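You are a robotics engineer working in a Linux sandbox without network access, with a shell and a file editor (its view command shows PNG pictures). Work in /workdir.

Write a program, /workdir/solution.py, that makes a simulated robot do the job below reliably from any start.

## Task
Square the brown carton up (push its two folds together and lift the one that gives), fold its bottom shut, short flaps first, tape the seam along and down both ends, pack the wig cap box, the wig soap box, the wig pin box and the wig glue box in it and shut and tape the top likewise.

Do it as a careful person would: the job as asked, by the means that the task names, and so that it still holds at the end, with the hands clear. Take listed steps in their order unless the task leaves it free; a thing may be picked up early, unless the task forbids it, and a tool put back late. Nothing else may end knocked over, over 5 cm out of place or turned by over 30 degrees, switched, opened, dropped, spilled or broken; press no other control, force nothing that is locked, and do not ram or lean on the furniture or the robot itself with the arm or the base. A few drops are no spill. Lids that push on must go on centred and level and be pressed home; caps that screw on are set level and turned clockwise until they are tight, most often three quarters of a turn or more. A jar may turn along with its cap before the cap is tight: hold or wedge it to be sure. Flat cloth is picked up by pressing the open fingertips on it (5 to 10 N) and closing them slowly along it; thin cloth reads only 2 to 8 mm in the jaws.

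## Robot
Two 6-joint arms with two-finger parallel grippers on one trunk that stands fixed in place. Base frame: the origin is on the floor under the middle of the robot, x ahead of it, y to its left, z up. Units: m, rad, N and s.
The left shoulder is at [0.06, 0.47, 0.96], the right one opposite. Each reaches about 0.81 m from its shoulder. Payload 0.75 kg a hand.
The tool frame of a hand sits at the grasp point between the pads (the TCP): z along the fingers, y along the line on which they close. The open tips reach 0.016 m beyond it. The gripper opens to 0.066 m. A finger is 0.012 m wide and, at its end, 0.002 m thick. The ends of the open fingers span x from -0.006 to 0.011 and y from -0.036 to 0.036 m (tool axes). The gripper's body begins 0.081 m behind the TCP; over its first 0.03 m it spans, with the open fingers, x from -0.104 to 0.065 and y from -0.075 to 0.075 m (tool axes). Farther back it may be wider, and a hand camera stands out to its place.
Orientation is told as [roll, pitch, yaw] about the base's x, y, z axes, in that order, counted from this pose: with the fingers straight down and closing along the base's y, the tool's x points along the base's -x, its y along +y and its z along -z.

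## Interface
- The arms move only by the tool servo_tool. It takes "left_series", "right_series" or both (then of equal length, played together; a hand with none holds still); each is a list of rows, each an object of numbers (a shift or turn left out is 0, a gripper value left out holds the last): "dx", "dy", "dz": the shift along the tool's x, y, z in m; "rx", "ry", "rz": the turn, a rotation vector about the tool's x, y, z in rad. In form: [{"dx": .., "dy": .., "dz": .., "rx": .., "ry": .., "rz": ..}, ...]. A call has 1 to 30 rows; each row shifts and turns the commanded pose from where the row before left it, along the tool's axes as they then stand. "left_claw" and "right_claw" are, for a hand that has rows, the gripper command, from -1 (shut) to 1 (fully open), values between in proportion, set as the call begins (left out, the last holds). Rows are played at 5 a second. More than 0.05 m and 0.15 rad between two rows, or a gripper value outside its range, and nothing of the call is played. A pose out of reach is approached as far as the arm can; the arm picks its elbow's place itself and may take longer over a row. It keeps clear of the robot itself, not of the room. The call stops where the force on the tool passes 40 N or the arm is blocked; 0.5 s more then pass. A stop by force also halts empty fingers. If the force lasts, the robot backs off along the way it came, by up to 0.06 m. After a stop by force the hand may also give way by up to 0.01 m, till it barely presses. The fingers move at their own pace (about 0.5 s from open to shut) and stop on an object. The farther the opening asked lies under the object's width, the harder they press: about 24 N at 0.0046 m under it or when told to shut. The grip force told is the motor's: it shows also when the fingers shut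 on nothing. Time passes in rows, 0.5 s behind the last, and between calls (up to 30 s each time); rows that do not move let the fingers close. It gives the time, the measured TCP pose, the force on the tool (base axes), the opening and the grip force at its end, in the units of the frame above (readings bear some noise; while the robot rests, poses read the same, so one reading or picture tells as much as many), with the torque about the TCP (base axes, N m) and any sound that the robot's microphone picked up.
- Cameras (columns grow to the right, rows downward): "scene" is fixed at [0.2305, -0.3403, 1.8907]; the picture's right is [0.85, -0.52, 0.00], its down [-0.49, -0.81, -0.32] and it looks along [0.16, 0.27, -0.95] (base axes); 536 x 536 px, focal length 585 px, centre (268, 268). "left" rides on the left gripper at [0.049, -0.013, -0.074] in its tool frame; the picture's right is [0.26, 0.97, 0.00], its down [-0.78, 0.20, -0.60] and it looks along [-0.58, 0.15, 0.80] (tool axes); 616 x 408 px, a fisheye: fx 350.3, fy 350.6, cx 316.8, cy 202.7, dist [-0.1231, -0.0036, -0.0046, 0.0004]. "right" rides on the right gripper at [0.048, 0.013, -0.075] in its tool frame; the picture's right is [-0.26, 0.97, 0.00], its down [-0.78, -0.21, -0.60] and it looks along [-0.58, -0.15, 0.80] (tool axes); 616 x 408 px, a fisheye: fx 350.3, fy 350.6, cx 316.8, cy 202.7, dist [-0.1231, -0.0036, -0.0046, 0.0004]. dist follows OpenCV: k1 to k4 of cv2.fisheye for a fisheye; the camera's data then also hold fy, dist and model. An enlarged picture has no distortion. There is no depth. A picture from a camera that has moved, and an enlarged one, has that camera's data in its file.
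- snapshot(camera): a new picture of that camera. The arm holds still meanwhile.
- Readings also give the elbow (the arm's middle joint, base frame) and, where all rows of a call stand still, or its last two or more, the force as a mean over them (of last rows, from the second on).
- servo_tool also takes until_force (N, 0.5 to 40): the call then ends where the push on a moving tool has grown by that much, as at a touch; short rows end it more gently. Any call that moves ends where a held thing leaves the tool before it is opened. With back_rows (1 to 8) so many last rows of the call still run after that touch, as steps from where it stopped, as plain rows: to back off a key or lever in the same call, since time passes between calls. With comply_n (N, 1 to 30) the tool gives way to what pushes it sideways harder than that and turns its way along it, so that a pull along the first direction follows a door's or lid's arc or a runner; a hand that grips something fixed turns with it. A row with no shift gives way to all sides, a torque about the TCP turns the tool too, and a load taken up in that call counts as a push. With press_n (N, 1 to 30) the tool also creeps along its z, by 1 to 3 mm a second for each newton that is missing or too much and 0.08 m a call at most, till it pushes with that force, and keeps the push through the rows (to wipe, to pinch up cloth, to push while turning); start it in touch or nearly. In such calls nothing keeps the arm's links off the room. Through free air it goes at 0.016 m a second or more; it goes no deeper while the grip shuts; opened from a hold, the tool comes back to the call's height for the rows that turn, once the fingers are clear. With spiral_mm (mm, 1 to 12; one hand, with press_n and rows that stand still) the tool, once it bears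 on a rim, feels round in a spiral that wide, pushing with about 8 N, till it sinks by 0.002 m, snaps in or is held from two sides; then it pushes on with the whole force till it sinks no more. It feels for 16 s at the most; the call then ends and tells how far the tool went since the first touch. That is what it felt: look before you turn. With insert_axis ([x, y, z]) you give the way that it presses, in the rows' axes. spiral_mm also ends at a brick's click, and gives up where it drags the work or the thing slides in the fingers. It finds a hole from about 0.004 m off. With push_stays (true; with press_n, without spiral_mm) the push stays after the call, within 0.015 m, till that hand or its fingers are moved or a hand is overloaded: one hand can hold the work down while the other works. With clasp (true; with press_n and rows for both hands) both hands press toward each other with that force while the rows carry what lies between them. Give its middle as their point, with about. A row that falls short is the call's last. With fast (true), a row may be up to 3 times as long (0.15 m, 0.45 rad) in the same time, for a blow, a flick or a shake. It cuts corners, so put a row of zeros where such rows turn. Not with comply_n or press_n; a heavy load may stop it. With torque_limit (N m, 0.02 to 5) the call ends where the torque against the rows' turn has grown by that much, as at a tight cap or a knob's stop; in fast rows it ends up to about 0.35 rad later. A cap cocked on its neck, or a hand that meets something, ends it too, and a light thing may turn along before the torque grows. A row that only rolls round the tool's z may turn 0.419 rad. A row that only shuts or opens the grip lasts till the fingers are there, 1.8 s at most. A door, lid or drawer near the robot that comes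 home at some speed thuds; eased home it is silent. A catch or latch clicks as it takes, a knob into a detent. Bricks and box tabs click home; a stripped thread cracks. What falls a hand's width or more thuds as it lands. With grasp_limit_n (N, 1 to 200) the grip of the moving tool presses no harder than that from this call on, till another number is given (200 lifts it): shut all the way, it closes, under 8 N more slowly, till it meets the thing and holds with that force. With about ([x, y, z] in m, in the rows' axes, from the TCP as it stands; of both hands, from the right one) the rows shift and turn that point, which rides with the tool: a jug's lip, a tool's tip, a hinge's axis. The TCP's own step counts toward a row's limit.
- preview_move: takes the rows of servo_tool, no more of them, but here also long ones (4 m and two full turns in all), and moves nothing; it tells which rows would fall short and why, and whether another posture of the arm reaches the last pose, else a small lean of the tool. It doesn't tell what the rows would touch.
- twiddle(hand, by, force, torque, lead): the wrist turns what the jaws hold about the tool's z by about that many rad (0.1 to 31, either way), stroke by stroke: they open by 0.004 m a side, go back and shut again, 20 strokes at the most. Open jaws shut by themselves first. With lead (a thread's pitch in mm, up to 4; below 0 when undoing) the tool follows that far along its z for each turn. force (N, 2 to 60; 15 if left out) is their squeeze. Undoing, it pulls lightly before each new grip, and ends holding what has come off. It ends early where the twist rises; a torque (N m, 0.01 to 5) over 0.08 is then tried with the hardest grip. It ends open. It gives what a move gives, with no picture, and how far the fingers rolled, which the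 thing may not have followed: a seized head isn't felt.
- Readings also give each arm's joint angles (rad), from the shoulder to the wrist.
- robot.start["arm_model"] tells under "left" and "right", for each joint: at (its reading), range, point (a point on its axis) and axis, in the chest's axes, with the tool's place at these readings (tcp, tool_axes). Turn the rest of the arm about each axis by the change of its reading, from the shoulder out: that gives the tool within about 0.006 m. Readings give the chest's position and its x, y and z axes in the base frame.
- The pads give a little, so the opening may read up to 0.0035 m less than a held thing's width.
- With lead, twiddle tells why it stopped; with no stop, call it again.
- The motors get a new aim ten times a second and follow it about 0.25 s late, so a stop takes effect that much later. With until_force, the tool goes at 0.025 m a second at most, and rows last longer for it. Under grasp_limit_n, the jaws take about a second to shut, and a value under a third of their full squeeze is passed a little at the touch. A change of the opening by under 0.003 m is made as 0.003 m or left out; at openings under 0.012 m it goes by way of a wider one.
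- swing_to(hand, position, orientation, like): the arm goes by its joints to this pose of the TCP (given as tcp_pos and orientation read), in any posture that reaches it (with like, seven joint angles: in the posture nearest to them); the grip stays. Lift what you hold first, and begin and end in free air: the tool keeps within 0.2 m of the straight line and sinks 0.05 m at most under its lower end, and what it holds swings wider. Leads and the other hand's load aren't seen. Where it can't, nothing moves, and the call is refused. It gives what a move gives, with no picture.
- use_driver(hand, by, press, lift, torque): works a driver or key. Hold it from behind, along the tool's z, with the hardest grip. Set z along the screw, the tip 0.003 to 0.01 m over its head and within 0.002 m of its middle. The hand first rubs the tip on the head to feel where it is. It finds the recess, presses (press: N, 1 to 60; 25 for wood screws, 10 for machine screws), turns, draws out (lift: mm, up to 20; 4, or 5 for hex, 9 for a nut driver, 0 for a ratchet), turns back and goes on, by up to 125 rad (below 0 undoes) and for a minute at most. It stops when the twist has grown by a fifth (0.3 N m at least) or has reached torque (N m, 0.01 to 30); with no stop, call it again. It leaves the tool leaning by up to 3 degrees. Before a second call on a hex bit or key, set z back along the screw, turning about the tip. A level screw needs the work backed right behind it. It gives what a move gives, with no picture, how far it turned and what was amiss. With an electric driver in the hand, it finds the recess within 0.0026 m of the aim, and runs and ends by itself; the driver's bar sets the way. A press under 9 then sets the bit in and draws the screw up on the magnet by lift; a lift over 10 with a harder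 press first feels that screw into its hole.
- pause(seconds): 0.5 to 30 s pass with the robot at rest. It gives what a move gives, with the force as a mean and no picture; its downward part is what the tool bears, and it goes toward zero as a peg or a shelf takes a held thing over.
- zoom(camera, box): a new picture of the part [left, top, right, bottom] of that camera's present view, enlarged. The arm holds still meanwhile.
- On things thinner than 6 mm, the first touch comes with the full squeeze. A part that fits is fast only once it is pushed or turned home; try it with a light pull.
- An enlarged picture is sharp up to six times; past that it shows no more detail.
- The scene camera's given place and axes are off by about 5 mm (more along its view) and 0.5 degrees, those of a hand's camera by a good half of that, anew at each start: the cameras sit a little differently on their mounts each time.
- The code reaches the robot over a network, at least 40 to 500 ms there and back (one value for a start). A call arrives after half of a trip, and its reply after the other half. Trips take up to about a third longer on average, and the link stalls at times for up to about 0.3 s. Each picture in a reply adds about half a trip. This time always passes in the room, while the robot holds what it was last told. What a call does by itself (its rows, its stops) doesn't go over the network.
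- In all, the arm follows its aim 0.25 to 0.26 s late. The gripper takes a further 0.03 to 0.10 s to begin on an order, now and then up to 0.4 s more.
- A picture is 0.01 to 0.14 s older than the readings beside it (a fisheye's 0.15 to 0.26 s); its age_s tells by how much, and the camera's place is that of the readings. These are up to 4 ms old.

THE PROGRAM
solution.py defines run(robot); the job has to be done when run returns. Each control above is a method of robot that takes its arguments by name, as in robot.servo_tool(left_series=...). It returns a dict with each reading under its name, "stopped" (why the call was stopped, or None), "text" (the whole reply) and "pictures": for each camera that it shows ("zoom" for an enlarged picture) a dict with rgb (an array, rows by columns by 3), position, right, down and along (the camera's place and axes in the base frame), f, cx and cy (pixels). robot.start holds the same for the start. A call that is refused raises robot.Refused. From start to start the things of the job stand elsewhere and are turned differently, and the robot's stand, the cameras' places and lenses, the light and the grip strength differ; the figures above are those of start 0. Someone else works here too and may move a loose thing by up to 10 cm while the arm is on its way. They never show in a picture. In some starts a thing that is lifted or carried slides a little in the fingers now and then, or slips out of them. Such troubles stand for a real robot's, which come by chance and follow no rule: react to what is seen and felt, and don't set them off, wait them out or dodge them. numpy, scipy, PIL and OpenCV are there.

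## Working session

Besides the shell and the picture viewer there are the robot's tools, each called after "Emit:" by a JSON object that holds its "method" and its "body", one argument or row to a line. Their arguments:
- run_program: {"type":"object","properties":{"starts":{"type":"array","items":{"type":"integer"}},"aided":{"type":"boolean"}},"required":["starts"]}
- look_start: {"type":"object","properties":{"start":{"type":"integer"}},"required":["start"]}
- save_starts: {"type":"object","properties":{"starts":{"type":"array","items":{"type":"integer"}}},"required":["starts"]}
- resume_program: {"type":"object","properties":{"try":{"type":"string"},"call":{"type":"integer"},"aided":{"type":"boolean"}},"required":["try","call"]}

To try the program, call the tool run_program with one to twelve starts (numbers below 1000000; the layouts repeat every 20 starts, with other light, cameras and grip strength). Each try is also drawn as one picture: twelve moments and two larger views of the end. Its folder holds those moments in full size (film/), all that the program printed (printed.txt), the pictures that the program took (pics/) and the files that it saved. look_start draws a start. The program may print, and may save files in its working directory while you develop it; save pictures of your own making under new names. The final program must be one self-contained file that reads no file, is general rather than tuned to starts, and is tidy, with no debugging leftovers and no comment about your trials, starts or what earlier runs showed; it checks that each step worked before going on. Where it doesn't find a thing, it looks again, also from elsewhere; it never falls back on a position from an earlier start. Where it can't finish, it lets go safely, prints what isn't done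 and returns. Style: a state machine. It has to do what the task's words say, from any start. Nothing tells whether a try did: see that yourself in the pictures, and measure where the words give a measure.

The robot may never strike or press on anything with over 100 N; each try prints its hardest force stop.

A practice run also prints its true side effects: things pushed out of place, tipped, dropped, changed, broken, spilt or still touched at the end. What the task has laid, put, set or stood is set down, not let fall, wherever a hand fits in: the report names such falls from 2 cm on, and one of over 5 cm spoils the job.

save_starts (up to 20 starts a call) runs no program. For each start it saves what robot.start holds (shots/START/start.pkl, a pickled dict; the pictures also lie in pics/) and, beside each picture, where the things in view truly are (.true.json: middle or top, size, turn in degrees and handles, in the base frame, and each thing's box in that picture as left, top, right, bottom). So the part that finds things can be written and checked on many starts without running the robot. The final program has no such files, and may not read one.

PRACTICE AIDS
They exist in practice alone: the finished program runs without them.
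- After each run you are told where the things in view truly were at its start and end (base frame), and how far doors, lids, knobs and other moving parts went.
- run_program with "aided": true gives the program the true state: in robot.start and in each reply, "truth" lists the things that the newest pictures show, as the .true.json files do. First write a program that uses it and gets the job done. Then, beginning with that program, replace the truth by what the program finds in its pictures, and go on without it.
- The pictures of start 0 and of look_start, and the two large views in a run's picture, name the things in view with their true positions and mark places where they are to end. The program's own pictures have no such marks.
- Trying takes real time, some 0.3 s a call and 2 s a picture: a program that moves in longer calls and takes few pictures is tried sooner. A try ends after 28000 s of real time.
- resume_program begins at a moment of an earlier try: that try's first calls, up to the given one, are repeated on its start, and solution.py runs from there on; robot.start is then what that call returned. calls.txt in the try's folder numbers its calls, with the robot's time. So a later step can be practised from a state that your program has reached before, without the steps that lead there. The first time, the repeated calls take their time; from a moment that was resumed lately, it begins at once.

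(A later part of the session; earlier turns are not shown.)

```bash
cd /workdir && cat src/r_pack.py src/s_job.py
```

```text
# ---------------------------------------------------------------- turning the carton over and packing it

CLASP, CLASP_SPAN = 8.0, 0.052
SLOTS = dict(zip(BOXES, ((0.0, 0.0), (0.067, 0.0), (-0.065, 0.0), (0.0, 0.034))))
FLOOR = CARD - HEIGHT / 2
SPREAD, GENTLE = rad(-35), 10


def box_hold(size, lean, roll):
    """The tool in the frame of a box (x across it, y along it), leaning toward the box's -y and rolled toward its -x."""
    R = rot(Y, -roll) @ rot(X, lean) @ aim(-Z, -X)
    return tip_pose(np.array([0, 0.008, size[2] / 2 - 0.014]), R)


def box_rim(size):
    return np.array([(i, j, h) for i in (-1, 1) for j in (-1, 0, 1) for h in (-1, 1)]) * size / 2


class Packer(Taper):

    def shift_carton(self, place, heading):
        """Take the standing carton by two opposite corners, each between the open fingers of a hand, and slide it to a place."""
        k = self.carton
        lag = rad(5) + np.clip(0.15 * (heading - k.heading()), -rad(3), rad(3))
        goal = pose([place[0], place[1], k.T[2, 3]], rot(Z, heading + lag))
        self.maybe += [k.at(blend(k.T, goal, 0.5)), k.at(goal)]
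        stops = [(k, 0.03)] + [(k.at(blend(k.T, goal, share)), 0) for share in np.linspace(0, 1, 5)] + [(k.at(goal), 0.03)]
        height = np.clip(TABLE + 0.075 - k.T[2, 3], -0.02, 0.025)
        scene = [([], state.blocks()) for state, _ in stops]

        def contact(hand, state, out, slant, bearing, spin):
            side = np.clip(bearing - state.heading(), rad(25), rad(68))
            inward = -SIDE[hand] * np.array([np.cos(side), np.sin(side), 0])
            between = SIDE[hand] * np.array([HALF - 0.028 * np.sin(side), WIDTH / 2 + CARD - 0.028 * np.cos(side), 0]) + height * Z
            fingers = inward * np.cos(slant) - Z * np.sin(slant)
            R = aim(fingers, np.cross(Z, fingers)) @ rot(Z, spin)
            return state.T @ tip_pose(between - out * inward, R, 0.005 * np.sign(inward @ R[:, 0]))

        ways = {}
        for hand in HANDS:
            keys = [(slant, bearing, spin) for slant in (30, 40, 50) for bearing in (60, 80) for spin in (0, 180)]
            options = [(key, ((key[0] - 40) / 20) ** 2, [contact(hand, *stop, *rad(key)) for stop in stops]) for key in keys]
            ways[hand] = choose(hand, options, hand_balls(hand, 0.06), self.fixed(), lambda key: scene, self.body[hand].joints)
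        for way in ways.values():
            self.enter(way, 0.06)
        squeeze = [unit((b[:3, 3] - a[:3, 3]) * [1, 1, 0]) * 3.0 for a, b in zip(ways["left"].path, ways["right"].path)]
        self.body.move(0.05, push={hand: SIDE[hand] * squeeze[1] for hand in HANDS}, **{hand: way.path[1] for hand, way in ways.items()})
        self.check("clasped")
        self.body.move(0.08, push={hand: SIDE[hand] * np.array(squeeze[2:-1]) for hand in HANDS}, **{hand: way.path[2:-1] for hand, way in ways.items()})
        self.check("slid")
        self.body.move(0.08, push={hand: 0 * Z for hand in HANDS}, **{hand: way.path[-1] for hand, way in ways.items()})
        self.carton = k.at(goal @ pose(R=rot(Z, -lag)))

    def tip_over(self, place):
        """Clasp the long walls and give the taped carton a quarter turn, on its way from upside down to upright.

        The left fingertips bear head-on, so that they grip and drive; the right one bears aslant, so that it slides.
        """
        k = self.carton
        across, middle = k.T[:3, 1], np.array([0, 0, -0.016])
        turns, lifts = rad([0, 0, 0, 15, 30, 45, 60, 75, 90, 90, 90]), [0, 0, 0.012, 0.018, 0.02, 0.02, 0.02, 0.02, 0.016, 0, 0]

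        def stages(sense):
            return [(k.on_table(k.T[:3, :3] @ rot(Y, sense * turn), k.T[:2, 3] + (place - k.T[:2, 3]) * turn / turns[-1], lift), sense * turn, out)
                    for turn, lift, out in zip(turns, lifts, [0.025] + [0] * 9 + [0.025])]

        def contact(state, hand, R, out):
            edge = 0.005 * np.sign(-SIDE[hand] * across @ R[:, 0])
            return tip_pose(apply(state.T, middle + SIDE[hand] * (WIDTH / 2 + CARD + out) * Y), R, edge)

        def driver(turn, slant, begin):
            fingers = -across * np.cos(slant) - Z * np.sin(slant)
            return rot(across, turn - begin) @ aim(fingers, np.cross(Z, fingers))

        def prop(turn, slant, aside, spin):
            fingers = rot(Z, aside) @ across * np.cos(slant) - Z * np.sin(slant)
            return aim(fingers, np.cross(Z, fingers)) @ rot(Z, spin)

        def plan(hand, axes, width, keys, stops):
            scene = [([], state.blocks()) for state, _, _ in stops]
            options = [(key, cost, [contact(state, hand, axes(turn, *rad(key)), out) for state, turn, out in stops]) for key, cost in keys]
            return choose(hand, options, hand_balls(hand, width), self.fixed(), lambda key: scene, self.body[hand].joints)

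        stops = {sense: stages(sense) for sense in (1, -1) if sense * k.T[2, 0] < 0.5}
        drivers = {sense: plan("left", driver, CLASP_SPAN, [((8, sense * begin), 0) for begin in (60, 75, 90)], stops[sense]) for sense in stops}
        sense = min(drivers, key=lambda sense: drivers[sense].cost)
        props = [((slant, aside, spin), ((slant - 40) / 25) ** 2 + (aside / 20) ** 2) for slant in (35, 45, 55) for aside in (0, -12, -24) for spin in (0, 180)]
        ways = {"left": drivers[sense], "right": plan("right", prop, 0.0, props, stops[sense])}
        self.enter(ways["left"], CLASP_SPAN)
        self.enter(ways["right"], 0.0)
        turned = stops[sense][-1][0]
        self.maybe.append(turned if k.stands() else turned.flipped().facing(SEAM))

        def run(speed, stretch, push=None):
            self.body.move(speed, push=push, **{hand: way.path[stretch] for hand, way in ways.items()})
            self.check(str(stretch))

        run(0.04, 1, {hand: -SIDE[hand] * CLASP * across for hand in HANDS})
        run(0.1, slice(2, -2))
        run(0.04, -2)
        run(0.08, -1, {hand: 0 * Z for hand in HANDS})
        self.carton = self.maybe[-1]

    def spread_flaps(self):
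        """Bend both long flaps outward, to make room for the hand."""
        k = self.carton
        ways = {}
        for hand, angle in (("right", k.flaps[4]), ("left", k.flaps[6])):
            inside = np.minimum((WIDTH / 2 - FLAP * np.sin(angle) - 0.014, FLAP * np.cos(max(angle, 0)) - 0.014), (0.045, 0.05))
            stations = np.array([(inside[0] - 0.005, 0.115), inside, (0.085, 0.048), (0.115, 0.035), (0.13, 0.012), (0.132, 0.11)])
            tips = [np.array([0, SIDE[hand] * y, HEIGHT / 2 + z]) for y, z in stations]
            options = [((out, along, spin), ((out - 20) / 20) ** 2 + (along / 40) ** 2,
                        [k.T @ tip_pose(tip, rot(X, -SIDE[hand] * rad(out)) @ rot(Y, rad(along)) @ DOWN @ rot(Z, rad(spin))) for tip in tips])
                       for out in (15, 25) for along in (-30, -15, 0) for spin in (90, 270)]
            mate = [arm_blocks("right", q, 0) for q in ways["right"].q] if ways else [[]] * len(stations)
            scene = [(k.blocks(but=[("front", "upper"), ("back", "upper")]) + blocks, []) for blocks in mate]
            ways[hand] = choose(hand, options, hand_balls(hand, 0), self.fixed(), lambda key: scene, self.body[hand].joints)
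        for way in ways.values():
            self.enter(way, 0.0)
        self.body.move(0.1, **{hand: way.path[1] for hand, way in ways.items()})
        self.check("inside")
        self.body.move(0.07, **{hand: way.path[2:5] for hand, way in ways.items()})
        self.check("spread")
        self.body.move(0.12, **{hand: way.path[5] for hand, way in ways.items()})
        self.carton = k.folded(("front", "back"), SPREAD)

    def pick_box(self, name):
        """Take a box by its long sides and lift it."""
        size, arm = 2 * self.things[name][1][[1, 0, 2]], self.body["right"]
        width = min(size[0] + 0.022, JAW)
        options = [((lean, roll), ((lean - 18) / 15) ** 2 + (roll / 12) ** 2,
                    [shifted(self.things[name][0] @ pose(R=rot(Z, turn)) @ box_hold(size, rad(lean), rad(roll)), rise * Z) for rise in (0.06, 0)])
                   for turn in rad([90, -90]) for lean in (18, 26, 34) for roll in (-22, -15, -8, 0, 8, 15, 22)]
        self.pick = choose("right", options, hand_balls("right", width), TRUNK + self.carton.blocks(), None, arm.joints)
        self.enter(self.pick, width)
        self.body.move(0.08, right=shifted(self.pick.path[1], 0.026 * Z))
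        self.body.settle("right", tries=1)
        if not self.stays(name, "right"):
            raise Trouble("the %s has been moved" % name)
        self.fumbled.add(name)
        self.body.move(0.05, right=self.pick.path[1])
        if arm.miss()[2] > 0.006:
            raise Trouble("the fingers have come down on the %s" % name)
        self.bcheck(name, "down")
        self.body.grip(rows=5, limit=GENTLE, right=0.0)
        if not size[0] - 0.007 < arm.width < size[0] / np.cos(rad(self.pick.key[1])) + 0.006:
            self.body.grip(rows=2, right=width)
            raise Trouble("the fingers aren't on the long sides of the %s" % name)
        del self.things[name]
        self.size, corners = size, box_rim(size)
        self.loads["right"] = np.c_[apply(inv(box_hold(size, rad(self.pick.key[0]), 0)), corners - 0.006 * np.sign(corners)), np.full(len(corners), 0.006)]
        self.body.move(0.12, right=self.pick.path[0])
        self.bcheck(name, "lifted")

    def release_box(self):
        self.body.grip(rows=2, right=self.body["right"].width + 0.012)
        self.loads["right"] = NO_LOAD

    def return_box(self):
        """Set the held box down where it was taken."""
        self.enter(self.pick)
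        self.body.move(0.06, right=shifted(self.pick.path[1], 0.002 * Z))
        self.release_box()
        self.body.move(0.12, right=self.pick.path[0])

    def stow_box(self, name):
        """Lower the held box into the middle of the carton, move it over to its place and let go."""
        size, (slot, level), k, pick = self.size, SLOTS[name], self.carton, self.pick
        hold, corners = box_hold(size, rad(pick.key[0]), 0), box_rim(size)
        aside = min(WIDTH / 2 - size[1] / 2 - 0.011, 0.018)
        roll = np.sign(slot) * rad(22)

        def held(x, y, z, lean, roll=0.0):
            R = box_hold(size, rad(lean), roll)[:3, :3] @ hold[:3, :3].T
            return k.T @ pose([x, y, FLOOR + z - (corners @ R[2]).min()], R) @ hold

        def lowering(lean, more):
            inside = [held(0, aside, 0.07, lean + more / 4), held(slot * 0.9, aside, 0.045, lean, roll)] if slot else [held(0, aside, level + 0.035, lean + more / 6)]
            return [held(0, 0, 0.185, lean + more), held(0, aside / 2, 0.12, lean + more * 0.7)] + inside + [held(slot, aside, level + 0.007, lean, roll)]

        options = [((lean, more), ((lean - pick.key[0]) / 12) ** 2 + (more / 15) ** 2, lowering(lean, more)) for lean in (10, 14, 18, 22, 26) for more in (0, 8, 16)]
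        scene = [(k.blocks(), [])] * len(options[0][2])
        way = choose("right", options, hand_balls("right", size[0]), self.fixed(), lambda key: scene, self.body["right"].joints, 0.012)
        self.enter(way)
        self.bcheck(name, "over")
        self.body.move(0.1, right=way.path[1:-1])
        self.bcheck(name, "in")
        if np.linalg.norm(self.body["right"].miss()) > 0.012:
            raise Trouble("the %s has caught on the carton" % name)
        self.body.move(0.06, right=way.path[-1])
        self.bcheck(name, "low")
        self.release_box()
        self.fumbled.discard(name)
        self.bcheck(name, "let go")
        self.body.move(0.15, right=way.path[-2::-1])
        self.bcheck(name, "out")

    def lies_inside(self, name):
        """Whether a look from above shows a box in the carton."""
        k = self.carton
        self.watch("right", k.T[:3, 3], [(0, -0.04, 0.3), (-0.03, -0.07, 0.3), (0, -0.1, 0.28)])
        if not self.found(name, [Colours(view) for view in self.views("right")], TRAY_FLOOR + SLOTS[name][1]):
            return False
        inside = distances(self.things[name][0][:3, 3], [(k.T, np.array([LENGTH, WIDTH, 2 * HEIGHT]) / 2)]) < 0
        if inside:
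            del self.things[name]
        return inside


# ---------------------------------------------------------------- the job as a state machine

TAPING, PACKING = ((0.39, 0.105), SEAM, (0.018, rad(9))), ((0.39, 0.0), rad(3), (0.02, rad(6)))
PATIENCE = {"survey": 2, "look": 45, "drag": 3, "square_up": 4, "stand_up": 3, "shift": 7, "short_flaps": 4, "tuck_in": 3, "long_flaps": 4,
            "fetch": 5, "tape": 3, "put_back": 6, "inspect": 6, "turn_over": 6, "spread": 4, "pack": 10, "count": 10,
            "set_down": 4, "retreat": 12}


class Job(Packer):
    """Each state is a method that does one step and names the next state; a step that fails leads to "retreat"."""

    def __init__(self, robot):
        super().__init__(robot)
        self.taped, self.unpacked, self.visits = 0, list(BOXES), Counter()
        self.state, self.cramped, self.gun_astray = "survey", False, False

    def may(self, state):
        return self.visits[state, self.taped] < PATIENCE[state]

    def run(self):
        trouble = None
        while self.state != "done" and self.may(self.state):
            state = self.state
            self.visits[state, self.taped] += 1
            self.entering(state)
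            try:
                self.state = getattr(self, state)() or "look"
            except (Trouble, self.robot.Refused) as error:
                trouble, self.cramped, self.state = error, isinstance(error, Cramped), "retreat"
                self.note("TROUBLE", error)
        if self.state != "done":
            self.give_up(trouble)

    def give_up(self, trouble):
        """Put down what is held, take the hands clear and tell what is left to do."""
        for step in (self.retreat, self.set_down, self.put_back, self.clear_hands):
            try:
                step()
            except (Trouble, self.robot.Refused) as error:
                trouble = error
        left = ["shutting and taping the bottom"][self.taped:] + ["packing the " + name for name in self.unpacked]
        left += ["shutting and taping the top"] * (self.taped < 2) + ["putting the tape gun back"] * self.gun_astray
        print("Stopped before %r (last trouble: %s). Not done: %s." % (self.state, trouble, ", ".join(left)))

    def clear_hands(self):
        for hand in HANDS:
            if self.carton and not self.holds(hand):
                self.park(hand)

    def station(self):
        """The place and heading at which the standing carton is to be worked on next, and how far off it may be."""
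        place, heading, slack = PACKING if self.carton.floored() and self.unpacked else TAPING
        return self.free_place(place, heading), heading, np.array(slack) / (2 if self.cramped else 1)

    def next_step(self):
        """The state that the carton, as last seen, calls for."""
        k = self.carton
        if abs(k.T[2, 1]) > 0.9:
            if k.corner < rad(12) and self.flat_shift().any() and self.may("drag"):
                return "drag"
            return "square_up" if k.corner < rad(76) else "stand_up"
        if not k.stands():
            return "turn_over"
        if self.taped == 2:
            return "done"
        place, heading, slack = self.station()
        if ((np.linalg.norm(k.T[:2, 3] - place), abs(k.heading() - heading)) > slack).any() and self.may("shift"):
            return "shift"
        if self.taped and not k.floored():
            return "turn_over"
        long, short = k.flaps[[4, 6]], k.flaps[[5, 7]]
        if k.floored() and self.unpacked:
            return "spread" if long.max() > rad(-22) and self.may("spread") else "pack"
        if long.min() > rad(33):
            return "fetch"
        if long.max() > rad(43) or short.min() > rad(83) and self.visits["long_flaps", self.taped] <= self.visits["tuck_in", self.taped]:
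            return "long_flaps"
        if long.max() > rad(14):
            return "spread"
        return "tuck_in" if short.min() > rad(35) else "short_flaps"

    # ---- the states

    def survey(self):
        self.take_stock()

    def look(self):
        self.find_carton()
        state, self.cramped = self.next_step(), False
        return state

    def drag(self):
        self.drag_flat()

    def square_up(self):
        self.square(self.visits["square_up", 0] - 1)

    def stand_up(self):
        self.turn_up(self.free_place(*TAPING[:2]))

    def shift(self):
        self.shift_carton(*self.station()[:2])

    def short_flaps(self):
        self.fold(SHORT)

    def tuck_in(self):
        self.tuck(30 if self.visits["tuck_in", self.taped] > 1 else 18)

    def long_flaps(self):
        self.fold(LONG)

    def fetch(self):
        self.search(GUN)
        if not self.gun_astray:
            self.gun_home = self.things[GUN][0]
        self.fetch_gun()
        self.gun_astray = True
        self.measure_gun()
        if abs(self.pivot - PIVOT) > rad(14) or abs(self.pinch[0] - CHOKED[0]) > 0.018:
            raise Trouble("the gun sits badly in the fingers")
        return "put_back" if self.taped == 2 else "tape"

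    def tape(self):
        self.lay_tape()
        return "put_back"

    def put_back(self):
        if self.holds("left"):
            with suppress(Trouble):
                self.measure_gun()
            self.return_gun()
            self.search(GUN)
            far, turn = gap(self.things[GUN][0], self.gun_home)
            self.gun_astray = bool(far > 0.04 or turn > rad(25))
        return "inspect"

    def inspect(self):
        views = self.find_carton(FACING_ENDS)
        shares = tape_shares(views, self.carton) * self.carton.stands()
        self.note("tape", shares)
        if shares[1] > 0.4:
            self.carton, self.maybe = self.carton.folded(WALLS, np.pi / 2), []
        if (shares > (0.6, 0.85, 0.6)).all():
            self.taped = 2 if self.carton.floored() else 1
        return "fetch" if self.taped == 2 and self.gun_astray else self.next_step()

    def turn_over(self):
        self.tip_over(self.free_place(*TAPING[:2]) + [0.01, 0])

    def spread(self):
        self.spread_flaps()

    def pack(self):
        name = self.unpacked[0]
        self.search(name)
        self.pick_box(name)
        self.stow_box(name)
        return "count"

    def count(self):
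        """Glare can hide a box in the carton, so one that was let go inside also counts if it shows nowhere outside."""
        name = self.unpacked[0]
        if self.lies_inside(name) or (name not in self.fumbled and not self.shows(name)):
            self.unpacked.remove(name)
        self.follow_carton("left")
        return self.next_step() if self.unpacked else "look"

    def set_down(self):
        if self.holds("right"):
            self.return_box()

    def retreat(self):
        if self.carton is None:
            return "survey"
        self.body.ease(*HANDS)
        boxed = self.holds("right")
        for hand in HANDS:
            if self.holds(hand) and self.body[hand].width < 0.014:
                self.loads[hand] = NO_LOAD
            self.draw_back(hand)
        if self.holds("left"):
            return "put_back"
        return "set_down" if self.holds("right") else "count" if boxed else "look"


def run(robot):
    Job(robot).run()
```

```bash
cd /workdir && cat src/q_tape.py src/g_colours.py
```

```text
# ---------------------------------------------------------------- the tape gun

ROLLER, ROLLER_RADIUS = np.array([0.1415, -0.0505, 0.003]), 0.012
PINCHED = np.array([-0.095, -0.0175, 0.004])
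HUNG = np.array([-0.107, -0.02, 0.014])
CHOKED = np.array([-0.046, -0.019, 0.012])
PIVOT = rad(130)
FREE, TRAILS, LEADS = rad([0, 3, -6])
GUN_WEIGHT, SLIDING = 3.0, 0.026
LOOSE, SWIVEL, FIRM, HARDEST = 6, 10, 21, 200
BALANCED = rad(21.3)
HALF = LENGTH / 2 + CARD
END, TOP = HALF + ROLLER_RADIUS, ROLLER_RADIUS
FACING_ENDS = {"left": ((0.12, 0.3, 0.22), (0.08, 0.3, 0.22)), "right": ((-0.16, -0.25, 0.25), (-0.12, -0.28, 0.25))}
GUN_BALLS = np.array([(141.5, -50.5, z, 12) for z in (-17, 0, 17)] + [(x, -17.5, 0, 17) for x in (-137, -110, -80, -50)]
                     + [(37 + 32 * np.cos(a), 9 + 32 * np.sin(a), z, 22) for a in np.arange(8) * np.pi / 4 for z in (-7, 7)]
                     + [(105, -30, z, 16) for z in (-13, 13)]) / 1000


def gun_hold(pivot, pinch=PINCHED, play=0.0):
    """The tool in the gun's frame, once the gun has swung this far between the fingertips and tipped in its play."""
    return pose(pinch, rot(Z, -play) @ rot(Y, -pivot) @ DOWN) @ pose((0.004 - TIP) * Z)


def gun_raised(G, angle, tilt, pinch, lean=0.0, play=0.0):
    """The tool's pose, tilted by so much, when the gun that lay at G is raised about its roller by an angle."""
    share = angle / (np.pi / 2)
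    R = G[:3, :3] @ rot(Y, angle) @ rot(Z, lean * share ** 2)
    edge = ROLLER * [1, 1, 0] - HALVES[GUN] * Z
    drawn = np.array([-np.clip(G[0, 3] - 0.33, 0.07, 0.16), 0.04, 0])
    foot = apply(G, edge + drawn * min(1.6 * share + 0.6 * min(share, 0.45), 1)) + ROLLER_RADIUS * np.sin(angle) * Z
    return pose(foot - R @ edge, R) @ gun_hold(angle + tilt, pinch, play * share ** 2)


def gun_standing(G, pinch, pivot, play=0.0):
    return gun_raised(G, np.pi / 2, pivot - np.pi / 2, pinch, BALANCED, play)


def gun_on(roller, lean):
    """The gun in a seam's frame (x the way of taping, z up), its handle leaning ahead of the roller."""
    R = rot(Y, lean) @ np.column_stack([-Z, -X, Y])
    return pose(roller - R @ ROLLER, R)


def seam_frame(k):
    return k.T @ pose((HEIGHT / 2 + CARD) * Z, rot(Z, np.pi))


def fit_hold(colours, tool):
    """Pinch, pivot and play of the gun in the fingers, as some views from the other hand show them; and how well they do."""
    covers = [Cover(picture, GUN) for picture in colours]
    steps = np.r_[0.004, 0.002, 0.004, rad(3), rad(2)]

    def weights(values):
        return covered(covers, GUN, tool @ inv(gun_hold(values[3], values[:3], values[4])), HALVES[GUN])

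    def polished(values):
        simplex = values / steps + np.r_[np.zeros((1, 5)), np.eye(5)]
        return steps * minimize(lambda v: -weights(v * steps)[0], simplex[0], method="Nelder-Mead",
                                options={"initial_simplex": simplex, "xatol": 0.05, "fatol": np.inf}).x

    tries = sorted((np.array([x, PINCHED[1], z, pivot, 0]) for x in np.arange(-0.12, -0.02, 0.012) for z in (-0.012, 0, 0.012)
                    for pivot in rad(np.arange(90, 170, 8))), key=lambda values: weights(values)[0])
    best = max(map(polished, tries[-3:]), key=lambda values: weights(values)[0])
    weight, pixels = weights(best)
    return best, weight / (pixels + 300)


def tape_shares(views, k):
    """How much of the tape, which is less blue than the card beside it, shows down the far wall, along the seam and down the near wall."""
    S, colours, shares = seam_frame(k), [Colours(view) for view in views], []
    walls = [(side * X, [(side * HALF, 0, -z) for z in np.linspace(0.008, 0.03, 6)]) for side in (-1, 1)]
    for normal, line in (walls[0], (Z, [(s, 0, 0) for s in np.linspace(-0.1, 0.1, 21)]), walls[1]):
        points, shown = apply(S, line + np.outer((-0.05, 0.05, -0.006, 0.006), Y)[:, None]), False
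        for picture in colours:
            blue, free = read_out(np.dstack([picture.blue, picture.free]), picture.view.pixels(points)).transpose(2, 0, 1)
            seen = (free > 0.99) & (unit(picture.view.T[:3, 3] - points) @ S[:3, :3] @ normal > 0.2)
            card = np.where(seen, blue, np.inf)[:2].min(0)
            shown |= np.isfinite(card) & (seen & (blue < card - 0.05))[2:].all(0)
        shares.append(shown.mean())
    return np.array(shares)


class Taper(Folder):

    def carry(self, pivot, pinch, play=FREE):
        self.pivot, self.pinch, self.play = pivot, pinch, play
        self.loads["left"] = np.c_[apply(inv(gun_hold(pivot, pinch, FREE)), GUN_BALLS[:, :3]), GUN_BALLS[:, 3]]

    def grip_handle(self, force, rows=4):
        self.body.grip(rows=rows, limit=force, left=0.0)
        if not 0.016 < self.body["left"].width < 0.03:
            raise Trouble("the fingers aren't on the gun's handle")

    def regrip(self, T, force):
        """Slide the open fingers along the handle of the standing gun, and shut them again."""
        self.body.grip(rows=2, left=SLIDING)
        self.gcheck("open")
        self.body.move(0.08, left=T)
        self.gcheck("slid")
        jammed = abs(self.body["left"].width - SLIDING) > 0.0012
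        self.grip_handle(force)
        if jammed:
            raise Trouble("the handle has jammed in the fingers")

    def fetch_gun(self):
        """Pinch the handle, lift the gun till it hangs, stand it on its roller and take it again close to the roll."""
        G = self.things[GUN][0]
        rising = [shifted(gun_raised(G, s * np.pi / 2, s ** 2 * (PIVOT - np.pi / 2), PINCHED), 0.05 * s ** 4 * Z) for s in np.linspace(0, 1, 9)]
        self.enter(choose("left", [(0, 0, [shifted(rising[0], 0.07 * Z)] + rising)], hand_balls("left", 0.05), self.fixed(but=[GUN]),
                          None, self.body["left"].joints), 0.05)
        self.body.move(0.08, left=shifted(rising[0], 0.033 * Z))
        if not self.stays(GUN, "left"):
            raise Trouble("the tape gun has been moved")
        self.body.move(0.08, left=rising[0])
        self.body.settle("left")
        self.grip_handle(FIRM)
        self.gcheck("gripped")
        del self.things[GUN]
        self.carry(PIVOT, HUNG)
        self.body.move(0.12, push={"left": np.outer(np.linspace(1, GUN_WEIGHT, 8), Z)}, left=rising[1:])
        self.gcheck("lifted")
        self.grip_handle(LOOSE, 5)
        self.gcheck("hangs")
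        self.grip_handle(FIRM, 1)
        standing = gun_standing(G, HUNG, PIVOT)
        self.body.move(0.08, push={"left": [GUN_WEIGHT * Z, 0 * Z]}, left=[shifted(standing, 0.02 * Z), standing])
        self.gcheck("stands")
        self.regrip(gun_standing(G, CHOKED, PIVOT), HARDEST)
        self.carry(PIVOT, CHOKED)
        self.body.move(0.1, push={"left": GUN_WEIGHT * Z}, left=shifted(self.body["left"].goal, 0.04 * Z))
        self.gcheck("lifted")

    def measure_gun(self):
        """Show the gun to the right hand's camera from two sides, to find how it sits in the fingers."""
        left, axes = self.body["left"], seam_frame(self.carton)[:3, :3]
        self.enter(choose("left", [(0, 0, [self.gun_at(-0.03, 0.08, 0, FREE)])], self.shape("left"), self.fixed(), None, left.joints))
        for bearings in ((35, 75), (25, 60)):
            views = []
            for a in rad(bearings):
                self.watch("right", apply(left.at @ inv(gun_hold(self.pivot, self.pinch)), 0.02 * X),
                           [axes @ [r * np.cos(a), r * np.sin(a), z] for r, z in ((0.28, 0.1), (0.28, 0.04), (0.24, 0.15))])
                views += self.views("right")
                views[-1].hidden = []
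            values, quality = fit_hold([Colours(view) for view in views], left.at)
            self.hcheck(views, values, quality)
            if quality > 0.6:
                return self.carry(values[3], values[:3], values[4])
        raise Trouble("the gun doesn't show in the left hand")

    def return_gun(self):
        """Stand the gun on its roller, take it again far up the handle and lay it down where it lay."""
        G = self.gun_home
        standing = gun_standing(G, self.pinch, self.pivot, 0.8 * self.play)
        sliding = [gun_standing(G, PINCHED + 0.006 * Z, pivot) for pivot in (PIVOT, rad(110))]
        sinking = [gun_raised(G, rad(angle), rad(tilt), PINCHED + 0.006 * Z * angle / 90, BALANCED)
                   for angle, tilt in ((77, 33), (64, 46), (52, 38), (40, 28), (27, 18), (13, 8), (0, 0))]
        path = [shifted(standing, 0.05 * Z), standing] + sliding + sinking
        self.enter(choose("left", [(0, 0, path)], hand_balls("left", 0.03), self.fixed(), None, self.body["left"].joints))
        self.gcheck("above")
        self.body.move(0.06, push={"left": [GUN_WEIGHT * Z, 0 * Z]}, left=[shifted(standing, 0.012 * Z), shifted(standing, -0.003 * Z)])
        self.gcheck("stands")
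        self.regrip(sliding, FIRM)
        self.carry(rad(110), PINCHED)
        self.gcheck("shut")
        self.body.move(0.1, push={"left": Z}, left=sinking[:2])
        self.gcheck("tilted")
        self.grip_handle(SWIVEL, 1)
        self.body.move(0.12, left=sinking[2:])
        self.gcheck("lies")
        self.body.grip(rows=2, limit=HARDEST, left=0.045)
        self.loads["left"], self.things[GUN] = NO_LOAD, (G, HALVES[GUN])
        self.body.move(0.12, push={"left": 0 * Z}, left=shifted(sinking[-1], 0.08 * Z))
        self.gcheck("left")

    def hold_flaps(self, along=0.07):
        """Press both long flaps flat with the open fingertips of the right hand."""
        S = seam_frame(self.carton)
        options = []
        for lean in (25, 35, 45):
            for flip in (1, -1):
                R = rot(Y, rad(lean)) @ aim(-Z, flip * Y)
                options.append(((lean, flip), ((lean - 35) / 20) ** 2, [S @ tip_pose(along * X + z * Z, R, 0.005 * np.sign(-R[2, 0])) for z in (0.075, 0.04, 0.0)]))
        way = choose("right", options, hand_balls("right", 0.052), self.fixed(), None, self.body["right"].joints)
        self.enter(way, 0.052)
        self.body.move(0.06, push={"right": [0 * Z, -9 * Z]}, right=[way.path[1], shifted(way.path[2], 0.005 * Z)])
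        self.check("holds")
        if self.body["right"].miss()[2] > 0.008:
            raise Trouble("the long flaps don't go down")

    def hold_side(self):
        """Move the right hand out of the gun's way, and pin the carton down beside the seam."""
        S = seam_frame(self.carton)
        lane = [(S @ pose([0.1, 0, 0.15]), np.array([0.25, 0.032, 0.15]))]
        options = []
        for out in (20, 30, 40, 50):
            for ahead in (0, 15, 30, 45):
                for spin in range(0, 360, 45):
                    R = rot(Y, rad(ahead)) @ rot(X, rad(-out)) @ DOWN @ rot(Z, rad(spin))
                    side = S @ tip_pose(np.array([0.06, 0.058, 0.0]), R)
                    options.append(((out, ahead, spin), (out / 50) ** 2 + (ahead / 60) ** 2, [shifted(side, 0.03 * Z), side]))
        way = choose("right", options, hand_balls("right", 0), self.fixed() + lane, None, self.body["right"].joints, 0.03)
        self.body.move(0.08, right=shifted(self.body["right"].goal, 0.03 * Z), push={"right": 0 * Z})
        self.body.move(0.12, {"right": 0.0}, right=way.path[0])
        self.body.move(0.05, right=shifted(way.path[1], 0.004 * Z), push={"right": -9 * Z})

    def gun_at(self, s, z, lean, play):
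        """The left hand's pose that puts the roller's axle at a place along the seam and over the carton's top."""
        return seam_frame(self.carton) @ gun_on(np.array([s, 0, z]), rad(lean)) @ gun_hold(self.pivot, self.pinch, play)

    def roll(self, *stations, speed=0.05):
        """Take the roller through stations (s, z, lean, play, push along, push down); tells what was heard."""
        ahead = seam_frame(self.carton)[:3, 0]
        self.body.move(speed, rows=2, left=[self.gun_at(*at[:4]) for at in stations],
                       push={"left": [(GUN_WEIGHT - at[5]) * Z + at[4] * ahead for at in stations]})
        self.gcheck(str(np.round(stations[-1], 3).tolist()))
        if np.linalg.norm(self.body["left"].miss()) > 0.011 or not 0.016 < self.body["left"].width < 0.0265:
            raise Trouble("the roller has caught on something")
        return str(self.body.reply.get("heard"))

    def bear(self, s, way, z, lean, play):
        """Press the roller on an end wall till the tape takes or the load shows; gives where it was sent."""
        least = self.body["left"].width
        for depth in np.arange(0, 0.037, 0.006):
            heard = self.roll((s + way * depth, z, lean, play, way * 3.5, 0))
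            least = min(least, self.body["left"].width)
            lag = -way * self.body["left"].miss() @ seam_frame(self.carton)[:3, 0]
            if "rip" in heard or self.body["left"].width > least + 0.0014 or lag > 0.0055:
                break
        return s + way * (depth + min(0.005, 0.008 - lag))

    def run_tape(self):
        """Roll the tape up the far wall, along the seam and down the near wall, and cut it there."""
        self.roll((-END - 0.02, 0.02, 0, FREE, 0, 0), (-END - 0.02, -0.043, 0, FREE, 0, 0), speed=0.08)
        s = self.bear(-END - 0.004, 1, -0.043, 10, TRAILS)
        self.roll((s, -0.004, 10, TRAILS, 3.5, 0), speed=0.03)
        self.roll((-END, 0.002, 6, FREE, 0, 0), (-END, 0.022, 6, FREE, 0, 0), (0.02 - HALF, 0.022, 6, FREE, 0, 0))
        self.roll((0.02 - HALF, TOP, 8, FREE, 0, 6))
        self.roll((0.012 - HALF, TOP, 8, FREE, 0, 6))
        self.roll((-0.075, TOP, 8, FREE, 0, 7))
        self.roll((-0.045, TOP, 8, FREE, 0, 7))
        self.hold_side()
        for s in (0.0, 0.05, HALF - 0.01):
            self.roll((s, TOP, 8, FREE, 0, 6.5))
        self.roll((HALF - 0.01, TOP + 0.015, 15, FREE, 0, 0), (END + 0.012, TOP + 0.008, 54, FREE, 0, 0), speed=0.1)
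        self.roll((END + 0.012, -0.019, 54, FREE, 0, 0))
        s = self.bear(END + 0.004, -1, -0.019, 52, LEADS)
        self.roll((s, -0.044, 52, LEADS, -3.5, 0), speed=0.03)
        for lean in (44, 38, 32):
            if "snap" in self.roll((s, -0.044, lean, LEADS, -3.5, 0), speed=0.1):
                break

    def lift_gun(self):
        """Take the roller off the carton from wherever it is, and far enough up to part tape that still runs to it."""
        G = inv(seam_frame(self.carton)) @ self.body["left"].at @ inv(gun_hold(self.pivot, self.pinch))
        s, _, z = apply(G, ROLLER)
        lean = np.degrees(np.arctan2(-G[0, 0], -G[2, 0]))
        out = np.sign(s) * (END + 0.035) if z < 0.005 and abs(s) > 0.07 else s
        stations = ((out, z + 0.005, lean), (out, max(z, 0.03), min(lean, 20)), (np.clip(s, -HALF, HALF), 0.08 if z < -0.02 else 0.125, 5))
        self.body.move(0.1, left=[self.gun_at(*at, FREE) for at in stations], push={"left": np.tile(GUN_WEIGHT * Z, (3, 1))})

    def lay_tape(self):
        """Hold the long flaps down with the right hand and tape them with the left."""
        stations = ((-END - 0.03, 0.03, 0, FREE), (-END - 0.03, -0.045, 0, FREE), (0, TOP, 8, FREE), (END, TOP, 8, FREE), (END, -0.05, 52, LEADS))
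        way = choose("left", [(0, 0, [self.gun_at(*at) for at in stations])], self.shape("left"), self.fixed(), None, self.body["left"].joints)
        self.enter(way)
        self.hold_flaps()
        self.carton = self.carton.folded(WALLS, np.pi / 2)
        try:
            self.run_tape()
        finally:
            self.lift_gun()
        self.body.move(0.08, right=shifted(self.body["right"].goal, 0.06 * Z), push={"right": 0 * Z})


# ---------------------------------------------------------------- finding things by their colours

GUN = "red tape gun"
BOXES = {"wig cap box": (0.1, 0.052, 0.034), "wig soap box": (0.085, 0.055, 0.032),
         "wig pin box": (0.075, 0.045, 0.028), "wig glue box": (0.09, 0.036, 0.03)}
TRAY_FLOOR = TABLE + 0.004
HALVES = {GUN: np.array([0.1535, 0.0625, 0.029]), **{name: np.array(size) / 2 for name, size in BOXES.items()}}
HANDLE = np.concatenate([SIGNS * half for half in ((60, 7, 13), (57, 10, 13), (57, 7, 16))]) / 1000 + [-0.0935, -0.0175, 0]
HUB = np.array([(37 + 37 * np.cos(a), 9 + 37 * np.sin(a), 27) for a in np.arange(20) * np.pi / 10]) / 1000


def over(value, softness=0.05):
    return np.clip(value / softness + 0.5, 0, 1)


class Colours:
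    """How far each pixel of a view shows wood or card, the robot, tape, or the colour that marks one of the things."""

    def __init__(self, view):
        self.view, self.free = view, view.free().astype(np.float32)
        raw = blur(view.rgb.astype(np.float32), 0.7)
        red, green, blue = (np.log(raw * view.gains + 6) - np.log(WOOD + 6)).transpose(2, 0, 1)
        red = np.where(raw[..., 0] > 245, np.maximum(red, green), red)
        r, b = red - green, blue - green
        lit = over(raw.max(2) - 30, 15) * self.free
        self.marks = {name: lit * mark for name, mark in zip([GUN, *BOXES], (
            over(r - 0.25) * over(b + 0.15) * over(0.75 * r - b),
            over(r - 0.08) * over(b - 0.18) * over(b - 0.75 * r) * over(r + 0.28 - b),
            over(-0.38 - r) * over(b - 0.05) * over(raw.max(2) - 70, 20),
            over(r + 0.15) * over(b - 0.55) * over(b - r - 0.33),
            over(-0.25 - b) * over(-0.18 * b - r)))}
        self.blue = blur(b, 1.3).astype(np.float32)
        self.orange = lit * over(-0.2 - b) * (1 - self.marks["wig glue box"])
        self.plain = lit * over(0.12 - np.abs(r)) * over(0.17 - np.abs(b))
        self.dark = np.maximum(1 - lit, over(100 - raw.max(2), 30) * over(b - 0.12) * (1 - sum(self.marks.values()).clip(0, 1)))
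        self.glare = over(raw[..., 0] - 238, 12) * over(raw[..., 1] - 222, 12)

    def weights(self, name):
        """How much each pixel speaks for lying within the outline of a thing."""
        own = self.marks[name]
        if name == GUN:
            return (own - 0.6 * (1 - own) * (1 - self.dark) * (1 - self.orange)).astype(np.float32)
        others = (sum(self.marks.values()) - own).clip(0, 1)
        return (0.6 * own + (1 - self.dark) * (1 - self.glare * (1 - own)) * (0.4 - 1.1 * self.plain - 0.7 * others)).astype(np.float32)


class Cover:
    """Sums of a view's weights within outlines."""

    def __init__(self, picture, name):
        self.view = picture.view
        self.sums = np.pad(np.cumsum(np.dstack([picture.weights(name), picture.free]), 1), ((0, 0), (1, 0), (0, 0)))

    def within(self, points):
        """The sum within the outline of a convex solid, and the number of its pixels."""
        ring = self.view.outline(points)
        if not len(ring):
            return np.zeros(2)
        ring = np.clip(ring + [0.5, 0], 0, np.array(self.sums.shape[1::-1]) - 1)
        total = np.diff(ring[:, 1]) @ read_out(self.sums, (ring[None, 1:] + ring[None, :-1]) / 2)[0]
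        return total * np.sign(np.diff(ring[:, 1]) @ (ring[1:, 0] + ring[:-1, 0]))


def solids(name, T, half, eye):
    """The convex parts of a thing that show its colour to an eye."""
    if name != GUN:
        return [apply(T, SIGNS * half)]
    return [apply(T, part) for part in [HANDLE] + [HUB] * bool((eye - apply(T, HUB[0])) @ T[:3, 2] > 0)]


def covered(covers, name, T, half):
    """The weights within a thing's outlines in some views, and the number of these pixels."""
    return sum((cover.within(part) for cover in covers for part in solids(name, T, half, cover.view.T[:3, 3])), np.zeros(2))


def plan_places(z, step):
    x, y = np.meshgrid(np.arange(0.12, 0.9, step), np.arange(-0.7, 0.8, step), indexing="ij")
    return np.stack([x, y, np.full(x.shape, z)], -1)


def spot_thing(colours, name, half, foot, taken, step=0.004):
    """Where a thing that rests at some height roughly is, going by a plan of its colour outside of some blocks."""
    places = plan_places(foot + 2 * half[2], step)
    votes = seen = 0
    for picture in colours:
        view = picture.view
        weight = ((view.T[2, 3] - TABLE) / ((places - view.T[:3, 3]) ** 2).sum(-1)) ** 2
        mark, shown = read_out(np.dstack([picture.marks[name], 1 - picture.dark]).astype(np.float32), view.pixels(places)).transpose(2, 0, 1)
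        votes, seen = votes + weight * mark, seen + weight * shown
    plan, found = (votes / (seen + 1) * (distances(places, taken) > 0.01)).astype(np.float32), []
    for heading in rad(np.arange(0, 360 if name == GUN else 180, 10)):
        shape = np.zeros((81, 81), np.float32)
        for part in solids(name, pose(R=rot(Z, heading)), half, Z):
            cv2.fillConvexPoly(shape, cv2.convexHull(np.round(part[:, 1::-1] / step + 40).astype(np.int32)), 1)
        match = cv2.filter2D(plan, -1, shape / shape.sum())
        found.append((match.max(), pose(places.reshape(-1, 3)[match.argmax()] - half[2] * Z, rot(Z, heading))))
    return max(found, key=lambda top: top[0])[1]


def fit_thing(colours, name, half, guess):
    """The pose near a guess, at its height, in which a thing fits some views best; how well it does, and its weight in all."""
    covers = [Cover(picture, name) for picture in colours]

    def made(values):
        return pose(guess[:3, 3] + [values[0], values[1], 0], rot(Z, values[2]) @ guess[:3, :3])

    def score(values):
        return covered(covers, name, made(values), half)[0]

    covers = [cover for cover in covers if covered([cover], name, guess, half)[1] > 100]
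    tries = sorted((shift + turn * Z for shift in grid(0.03, 0.015) for turn in rad([0] if name == GUN else range(-60, 91, 30))), key=score)
    T = made(max((climb(score, values, np.array([0.008, 0.008, rad(8)]), 5) for values in tries[-3:]), key=lambda fit: fit[1])[0])
    weight, pixels = covered(covers, name, T, half)
    return T, weight / (pixels + 300), weight
```

```bash
cd /workdir && ls runs | tail -12; ls runs/100_start21 | head -20; ls runs/100_start21/film 2>/dev/null | head -3; S=1 R=1 python3 tools/sl.py 100_start21 430 | cut -c1-260 | head -90
```

```text
096_start9
097_start9
098_start9
099_start9
100_start21
100_start23
100_start25
100_start26
100_start28
100_start30
100_start34
100_start37
calls.txt
ck_0.pkl
ck_105.pkl
ck_113.pkl
ck_122.pkl
ck_129.pkl
ck_137.pkl
ck_145.pkl
ck_154.pkl
ck_161.pkl
ck_191.pkl
ck_220.pkl
ck_245.pkl
ck_252.pkl
ck_262.pkl
ck_271.pkl
ck_279.pkl
ck_288.pkl
ck_295.pkl
ck_304.pkl
00_0s.png
01_35s.png
02_81s.png
===== 100_start21 
look@430 {386,3,792 az4 co89 -41,-1,-35,2 q0.10} 
shift@436 
look@443 {393,102,792 az33 co89 -38,2,-35,1 q0.10} 
short_flaps@452 
look@461 {392,100,792 az33 co89 -37,56,-35,54 q0.10} 
tuck_in@468 
look@476 {392,99,792 az33 co89 -38,86,-34,84 q0.11} 
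long_flaps@483 
look@492 {390,100,792 az31 co89 50,86,53,84 q0.09} 
fetch@499 **refused** HELD -49,-23,15 130,-1 q0.88 
tape@529 
  537 to -146,-43 l0: m 2,1,5 w21.8 R 2,0,-5 pv129 pl-0.2 at -137,5,-37 l-0 ax -1,57,2  
  538 to -130,-43 l10: m -1,-2,3 w21.8 R 2,0,-5 pv129 pl1.6 at -126,-1,-41 l10 ax 2,57,1 rip 
  539 to -124,-4 l10: m 1,0,7 w22.1 R 2,0,-5 pv129 pl2.1 at -120,4,3 l10 ax 1,57,2 rip 
  540 to -94,22 l6: m 0,-1,2 w21.8 R 2,0,-5 pv129 pl0.5 at -90,-1,23 l6 ax 2,57,1  
  541 to -94,12 l8: m -1,1,-1 w21.8 R 2,0,-6 pv130 pl0.1 at -88,-2,10 l8 ax 1,57,0 rip 
  542 to -102,12 l8: m 2,1,-1 w21.8 R 2,0,-6 pv130 pl-0.4 at -89,-2,11 l6 ax 1,57,0  
  543 to -75,12 l8: m -2,-1,-1 w21.8 R 2,0,-6 pv130 pl-0.7 at -71,-4,10 l8 ax 1,57,0 rip 
  544 to -45,12 l8: m -2,0,-2 w21.8 R 2,0,-6 pv131 pl-0.2 at -42,-7,10 l8 ax 2,57,-1 rip 
  548 to 0,12 l8: m -1,0,-2 w21.8 R 4,3,-7 pv130 pl-0.6 at 5,-3,10 l7 ax -2,57,0 rip 
  549 to 50,12 l8: m -3,1,-2 w21.8 R 4,3,-7 pv130 pl-0.4 at 51,-2,11 l8 ax -1,57,0 rip 
  550 to 104,12 l8: m 1,-1,-3 w21.8 R 4,3,-7 pv130 pl-0.6 at 112,-5,10 l7 ax 0,57,0 rip 
  551 to 138,20 l54: m 0,0,1 w21.8 R 4,3,-7 pv130 pl-1.0 at 143,-3,15 l52 ax 0,57,1  
  552 to 138,-19 l54: m 0,-2,4 w21.8 R 4,3,-7 pv130 pl-1.4 at 144,-5,-21 l52 ax -1,57,1  
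  553 to 130,-19 l52: m 0,0,1 w21.8 R 4,3,-7 pv131 pl-2.1 at 126,-5,-15 l54 ax -1,57,1  
  554 to 124,-19 l52: m 1,0,2 w22.1 R 4,3,-7 pv131 pl-3.4 at 124,-5,-17 l53 ax -2,57,1 rip 
  555 to 119,-44 l52: m 1,-1,2 w22.4 R 4,3,-7 pv131 pl-5.5 at 125,-5,-47 l50 ax -2,57,2 rip 
  556 to 119,-44 l44: m 0,-1,0 w22.8 R 4,2,-7 pv132 pl-6.5 at 127,-7,-49 l42 ax -3,57,1 snap, rip 
put_back@558 **refused** HELD -51,-24,17 130,-3 q0.88 
inspect@583 {389,101,792 az32 co89 90,90,90,90 q0.09} tape [0.1667 1.     1.    ] 
fetch@590 HELD -43,-24,14 130,-1 q0.88 
tape@621 
  627 to -146,-43 l0: m 1,-1,5 w21.8 R 0,-3,-6 pv130 pl-0.8 at -137,5,-36 l-1 ax -3,57,1 snap 
  628 to -130,-43 l10: m -2,-2,2 w21.8 R 0,-3,-6 pv130 pl2.3 at -129,2,-41 l11 ax 0,57,1 rip 
  629 to -124,-4 l10: m -3,0,4 w22.1 R 0,-3,-6 pv130 pl3.1 at -128,2,0 l12 ax 2,57,1 rip 
  630 to -94,22 l6: m 1,1,-1 w21.8 R 0,-3,-6 pv129 pl0.6 at -90,3,20 l7 ax 1,57,1  
  631 to -94,12 l8: m 0,-1,-2 w21.8 R 0,-3,-6 pv130 pl-0.5 at -86,-2,11 l7 ax 1,57,0 rip 
  632 to -102,12 l8: m 1,1,-2 w21.8 R 0,-3,-6 pv131 pl-0.3 at -91,0,10 l7 ax 0,57,0  
  633 to -75,12 l8: m -2,0,-2 w21.8 R 0,-3,-6 pv130 pl-0.9 at -69,-2,10 l7 ax 1,57,0 rip 
  634 to -45,12 l8: m -3,1,-2 w21.8 R 0,-3,-6 pv130 pl-0.6 at -41,0,10 l7 ax -1,57,0 rip 
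  638 to 0,12 l8: m -2,1,-2 w21.8 R 2,3,-6 pv130 pl-0.2 at 3,1,11 l8 ax -2,57,0 rip 
  639 to 50,12 l8: m -2,-1,-2 w21.8 R 2,3,-6 pv130 pl-0.7 at 54,-2,10 l7 ax -1,57,0 rip 
  640 to 104,12 l8: m 1,0,-6 w21.8 R 2,3,-6 pv131 pl-0.9 at 114,-5,7 l6 ax 0,57,-1 rip 
  641 to 138,20 l54: m -1,-2,2 w21.8 R 2,3,-6 pv130 pl-1.0 at 143,-1,16 l52 ax 0,57,1  
  642 to 138,-19 l54: m 1,0,2 w21.8 R 2,3,-6 pv131 pl-1.1 at 145,-1,-22 l52 ax 0,57,0  
  643 to 130,-19 l52: m -3,1,-2 w21.8 R 2,3,-6 pv130 pl-2.3 at 122,-1,-16 l55 ax 0,57,0 rip 
  644 to 124,-44 l52: m -1,-1,2 w21.8 R 2,3,-6 pv131 pl-2.7 at 121,-2,-40 l54 ax -1,57,1  
  645 to 124,-44 l44: m -2,0,3 w21.8 R 2,3,-6 pv130 pl-2.6 at 119,-1,-39 l46 ax -1,57,1 rip 
  646 to 124,-44 l38: m -1,0,2 w21.8 R 2,3,-6 pv130 pl-2.9 at 121,-1,-40 l40 ax -1,57,1 snap 
put_back@648 **refused** HELD -51,-24,14 130,-1 q0.89 
inspect@673 {396,108,792 az31 co89 90,90,90,90 q0.08} tape [0. 1. 1.] 
fetch@680 HELD -44,-24,18 130,-1 q0.86 
tape@710 
  716 to -146,-43 l0: m 1,-1,5 w21.8 R 3,0,-6 pv130 pl-0.9 at -135,-1,-36 l-1 ax 2,57,0  
  717 to -130,-43 l10: m -2,-2,3 w21.8 R 3,0,-6 pv129 pl1.4 at -125,-1,-39 l10 ax 2,57,0  
  718 to -124,-43 l10: m -2,-2,3 w22.1 R 4,0,-6 pv129 pl2.3 at -125,-2,-40 l11 ax 3,57,0 rip 
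  719 to -119,-4 l10: m -1,-2,6 w22.1 R 4,0,-6 pv129 pl3.1 at -120,2,2 l12 ax 1,57,1 rip 
  720 to -94,22 l6: m -1,1,1 w21.8 R 3,0,-6 pv129 pl0.4 at -90,0,23 l6 ax 1,57,0 rip 
  721 to -94,12 l8: m 0,-1,-2 w21.8 R 3,0,-6 pv129 pl0.4 at -89,-1,11 l8 ax 0,57,0  
  722 to -102,12 l8: m 1,1,-2 w21.8 R 3,0,-6 pv129 pl-0.7 at -89,0,11 l6 ax 1,57,0  
  723 to -75,12 l8: m -3,-2,-2 w21.8 R 3,0,-6 pv129 pl-0.1 at -73,-1,11 l8 ax 0,57,0 rip 
  724 to -45,12 l8: m -3,-1,-2 w21.8 R 3,0,-6 pv129 pl-0.4 at -42,-2,11 l8 ax 1,57,0 rip 
  728 to 0,12 l8: m 0,1,-2 w21.8 R 2,0,-5 pv129 pl-0.3 at 6,0,10 l8 ax 1,57,0 rip 
  729 to 50,12 l8: m -2,-1,-2 w21.8 R 2,0,-5 pv129 pl-0.2 at 53,-2,11 l8 ax 0,57,0 rip 
  730 to 104,12 l8: m -1,-2,-3 w21.8 R 2,0,-5 pv129 pl-0.7 at 111,-3,10 l7 ax 0,57,0 rip 
  731 to 138,20 l54: m 1,0,4 w21.8 R 1,0,-5 pv129 pl-0.9 at 144,1,18 l52 ax 0,57,1  
  732 to 138,-19 l54: m 0,-1,3 w21.8 R 1,0,-5 pv130 pl-0.6 at 143,-2,-21 l53 ax -1,57,1  
  733 to 130,-19 l52: m 0,0,0 w21.8 R 1,0,-5 pv129 pl-2.5 at 127,0,-16 l54 ax -1,57,1  
  734 to 124,-19 l52: m 1,-1,2 w22.1 R 1,0,-5 pv130 pl-4.2 at 127,-3,-19 l52 ax -1,57,1 rip 
  735 to 119,-44 l52: m 2,-3,2 w22.4 R 1,0,-5 pv130 pl-5.3 at 125,-2,-47 l51 ax -1,57,2 rip 
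  736 to 119,-44 l44: m -2,-2,1 w22.8 R 1,0,-5 pv130 pl-6.4 at 125,-2,-48 l42 ax -1,57,1 snap, rip 
put_back@738 HELD -47,-24,16 130,-2 q0.87 
inspect@763 {394,109,792 az31 co89 90,90,90,90 q0.09} tape [0.1667 1.     1.    ] 
fetch@770 HELD -44,-24,18 130,-1 q0.86 **GIVE UP tape None** HELD -44,-23,16 131,-1 q0.87 **END tape taped 1 [] t1603**
```

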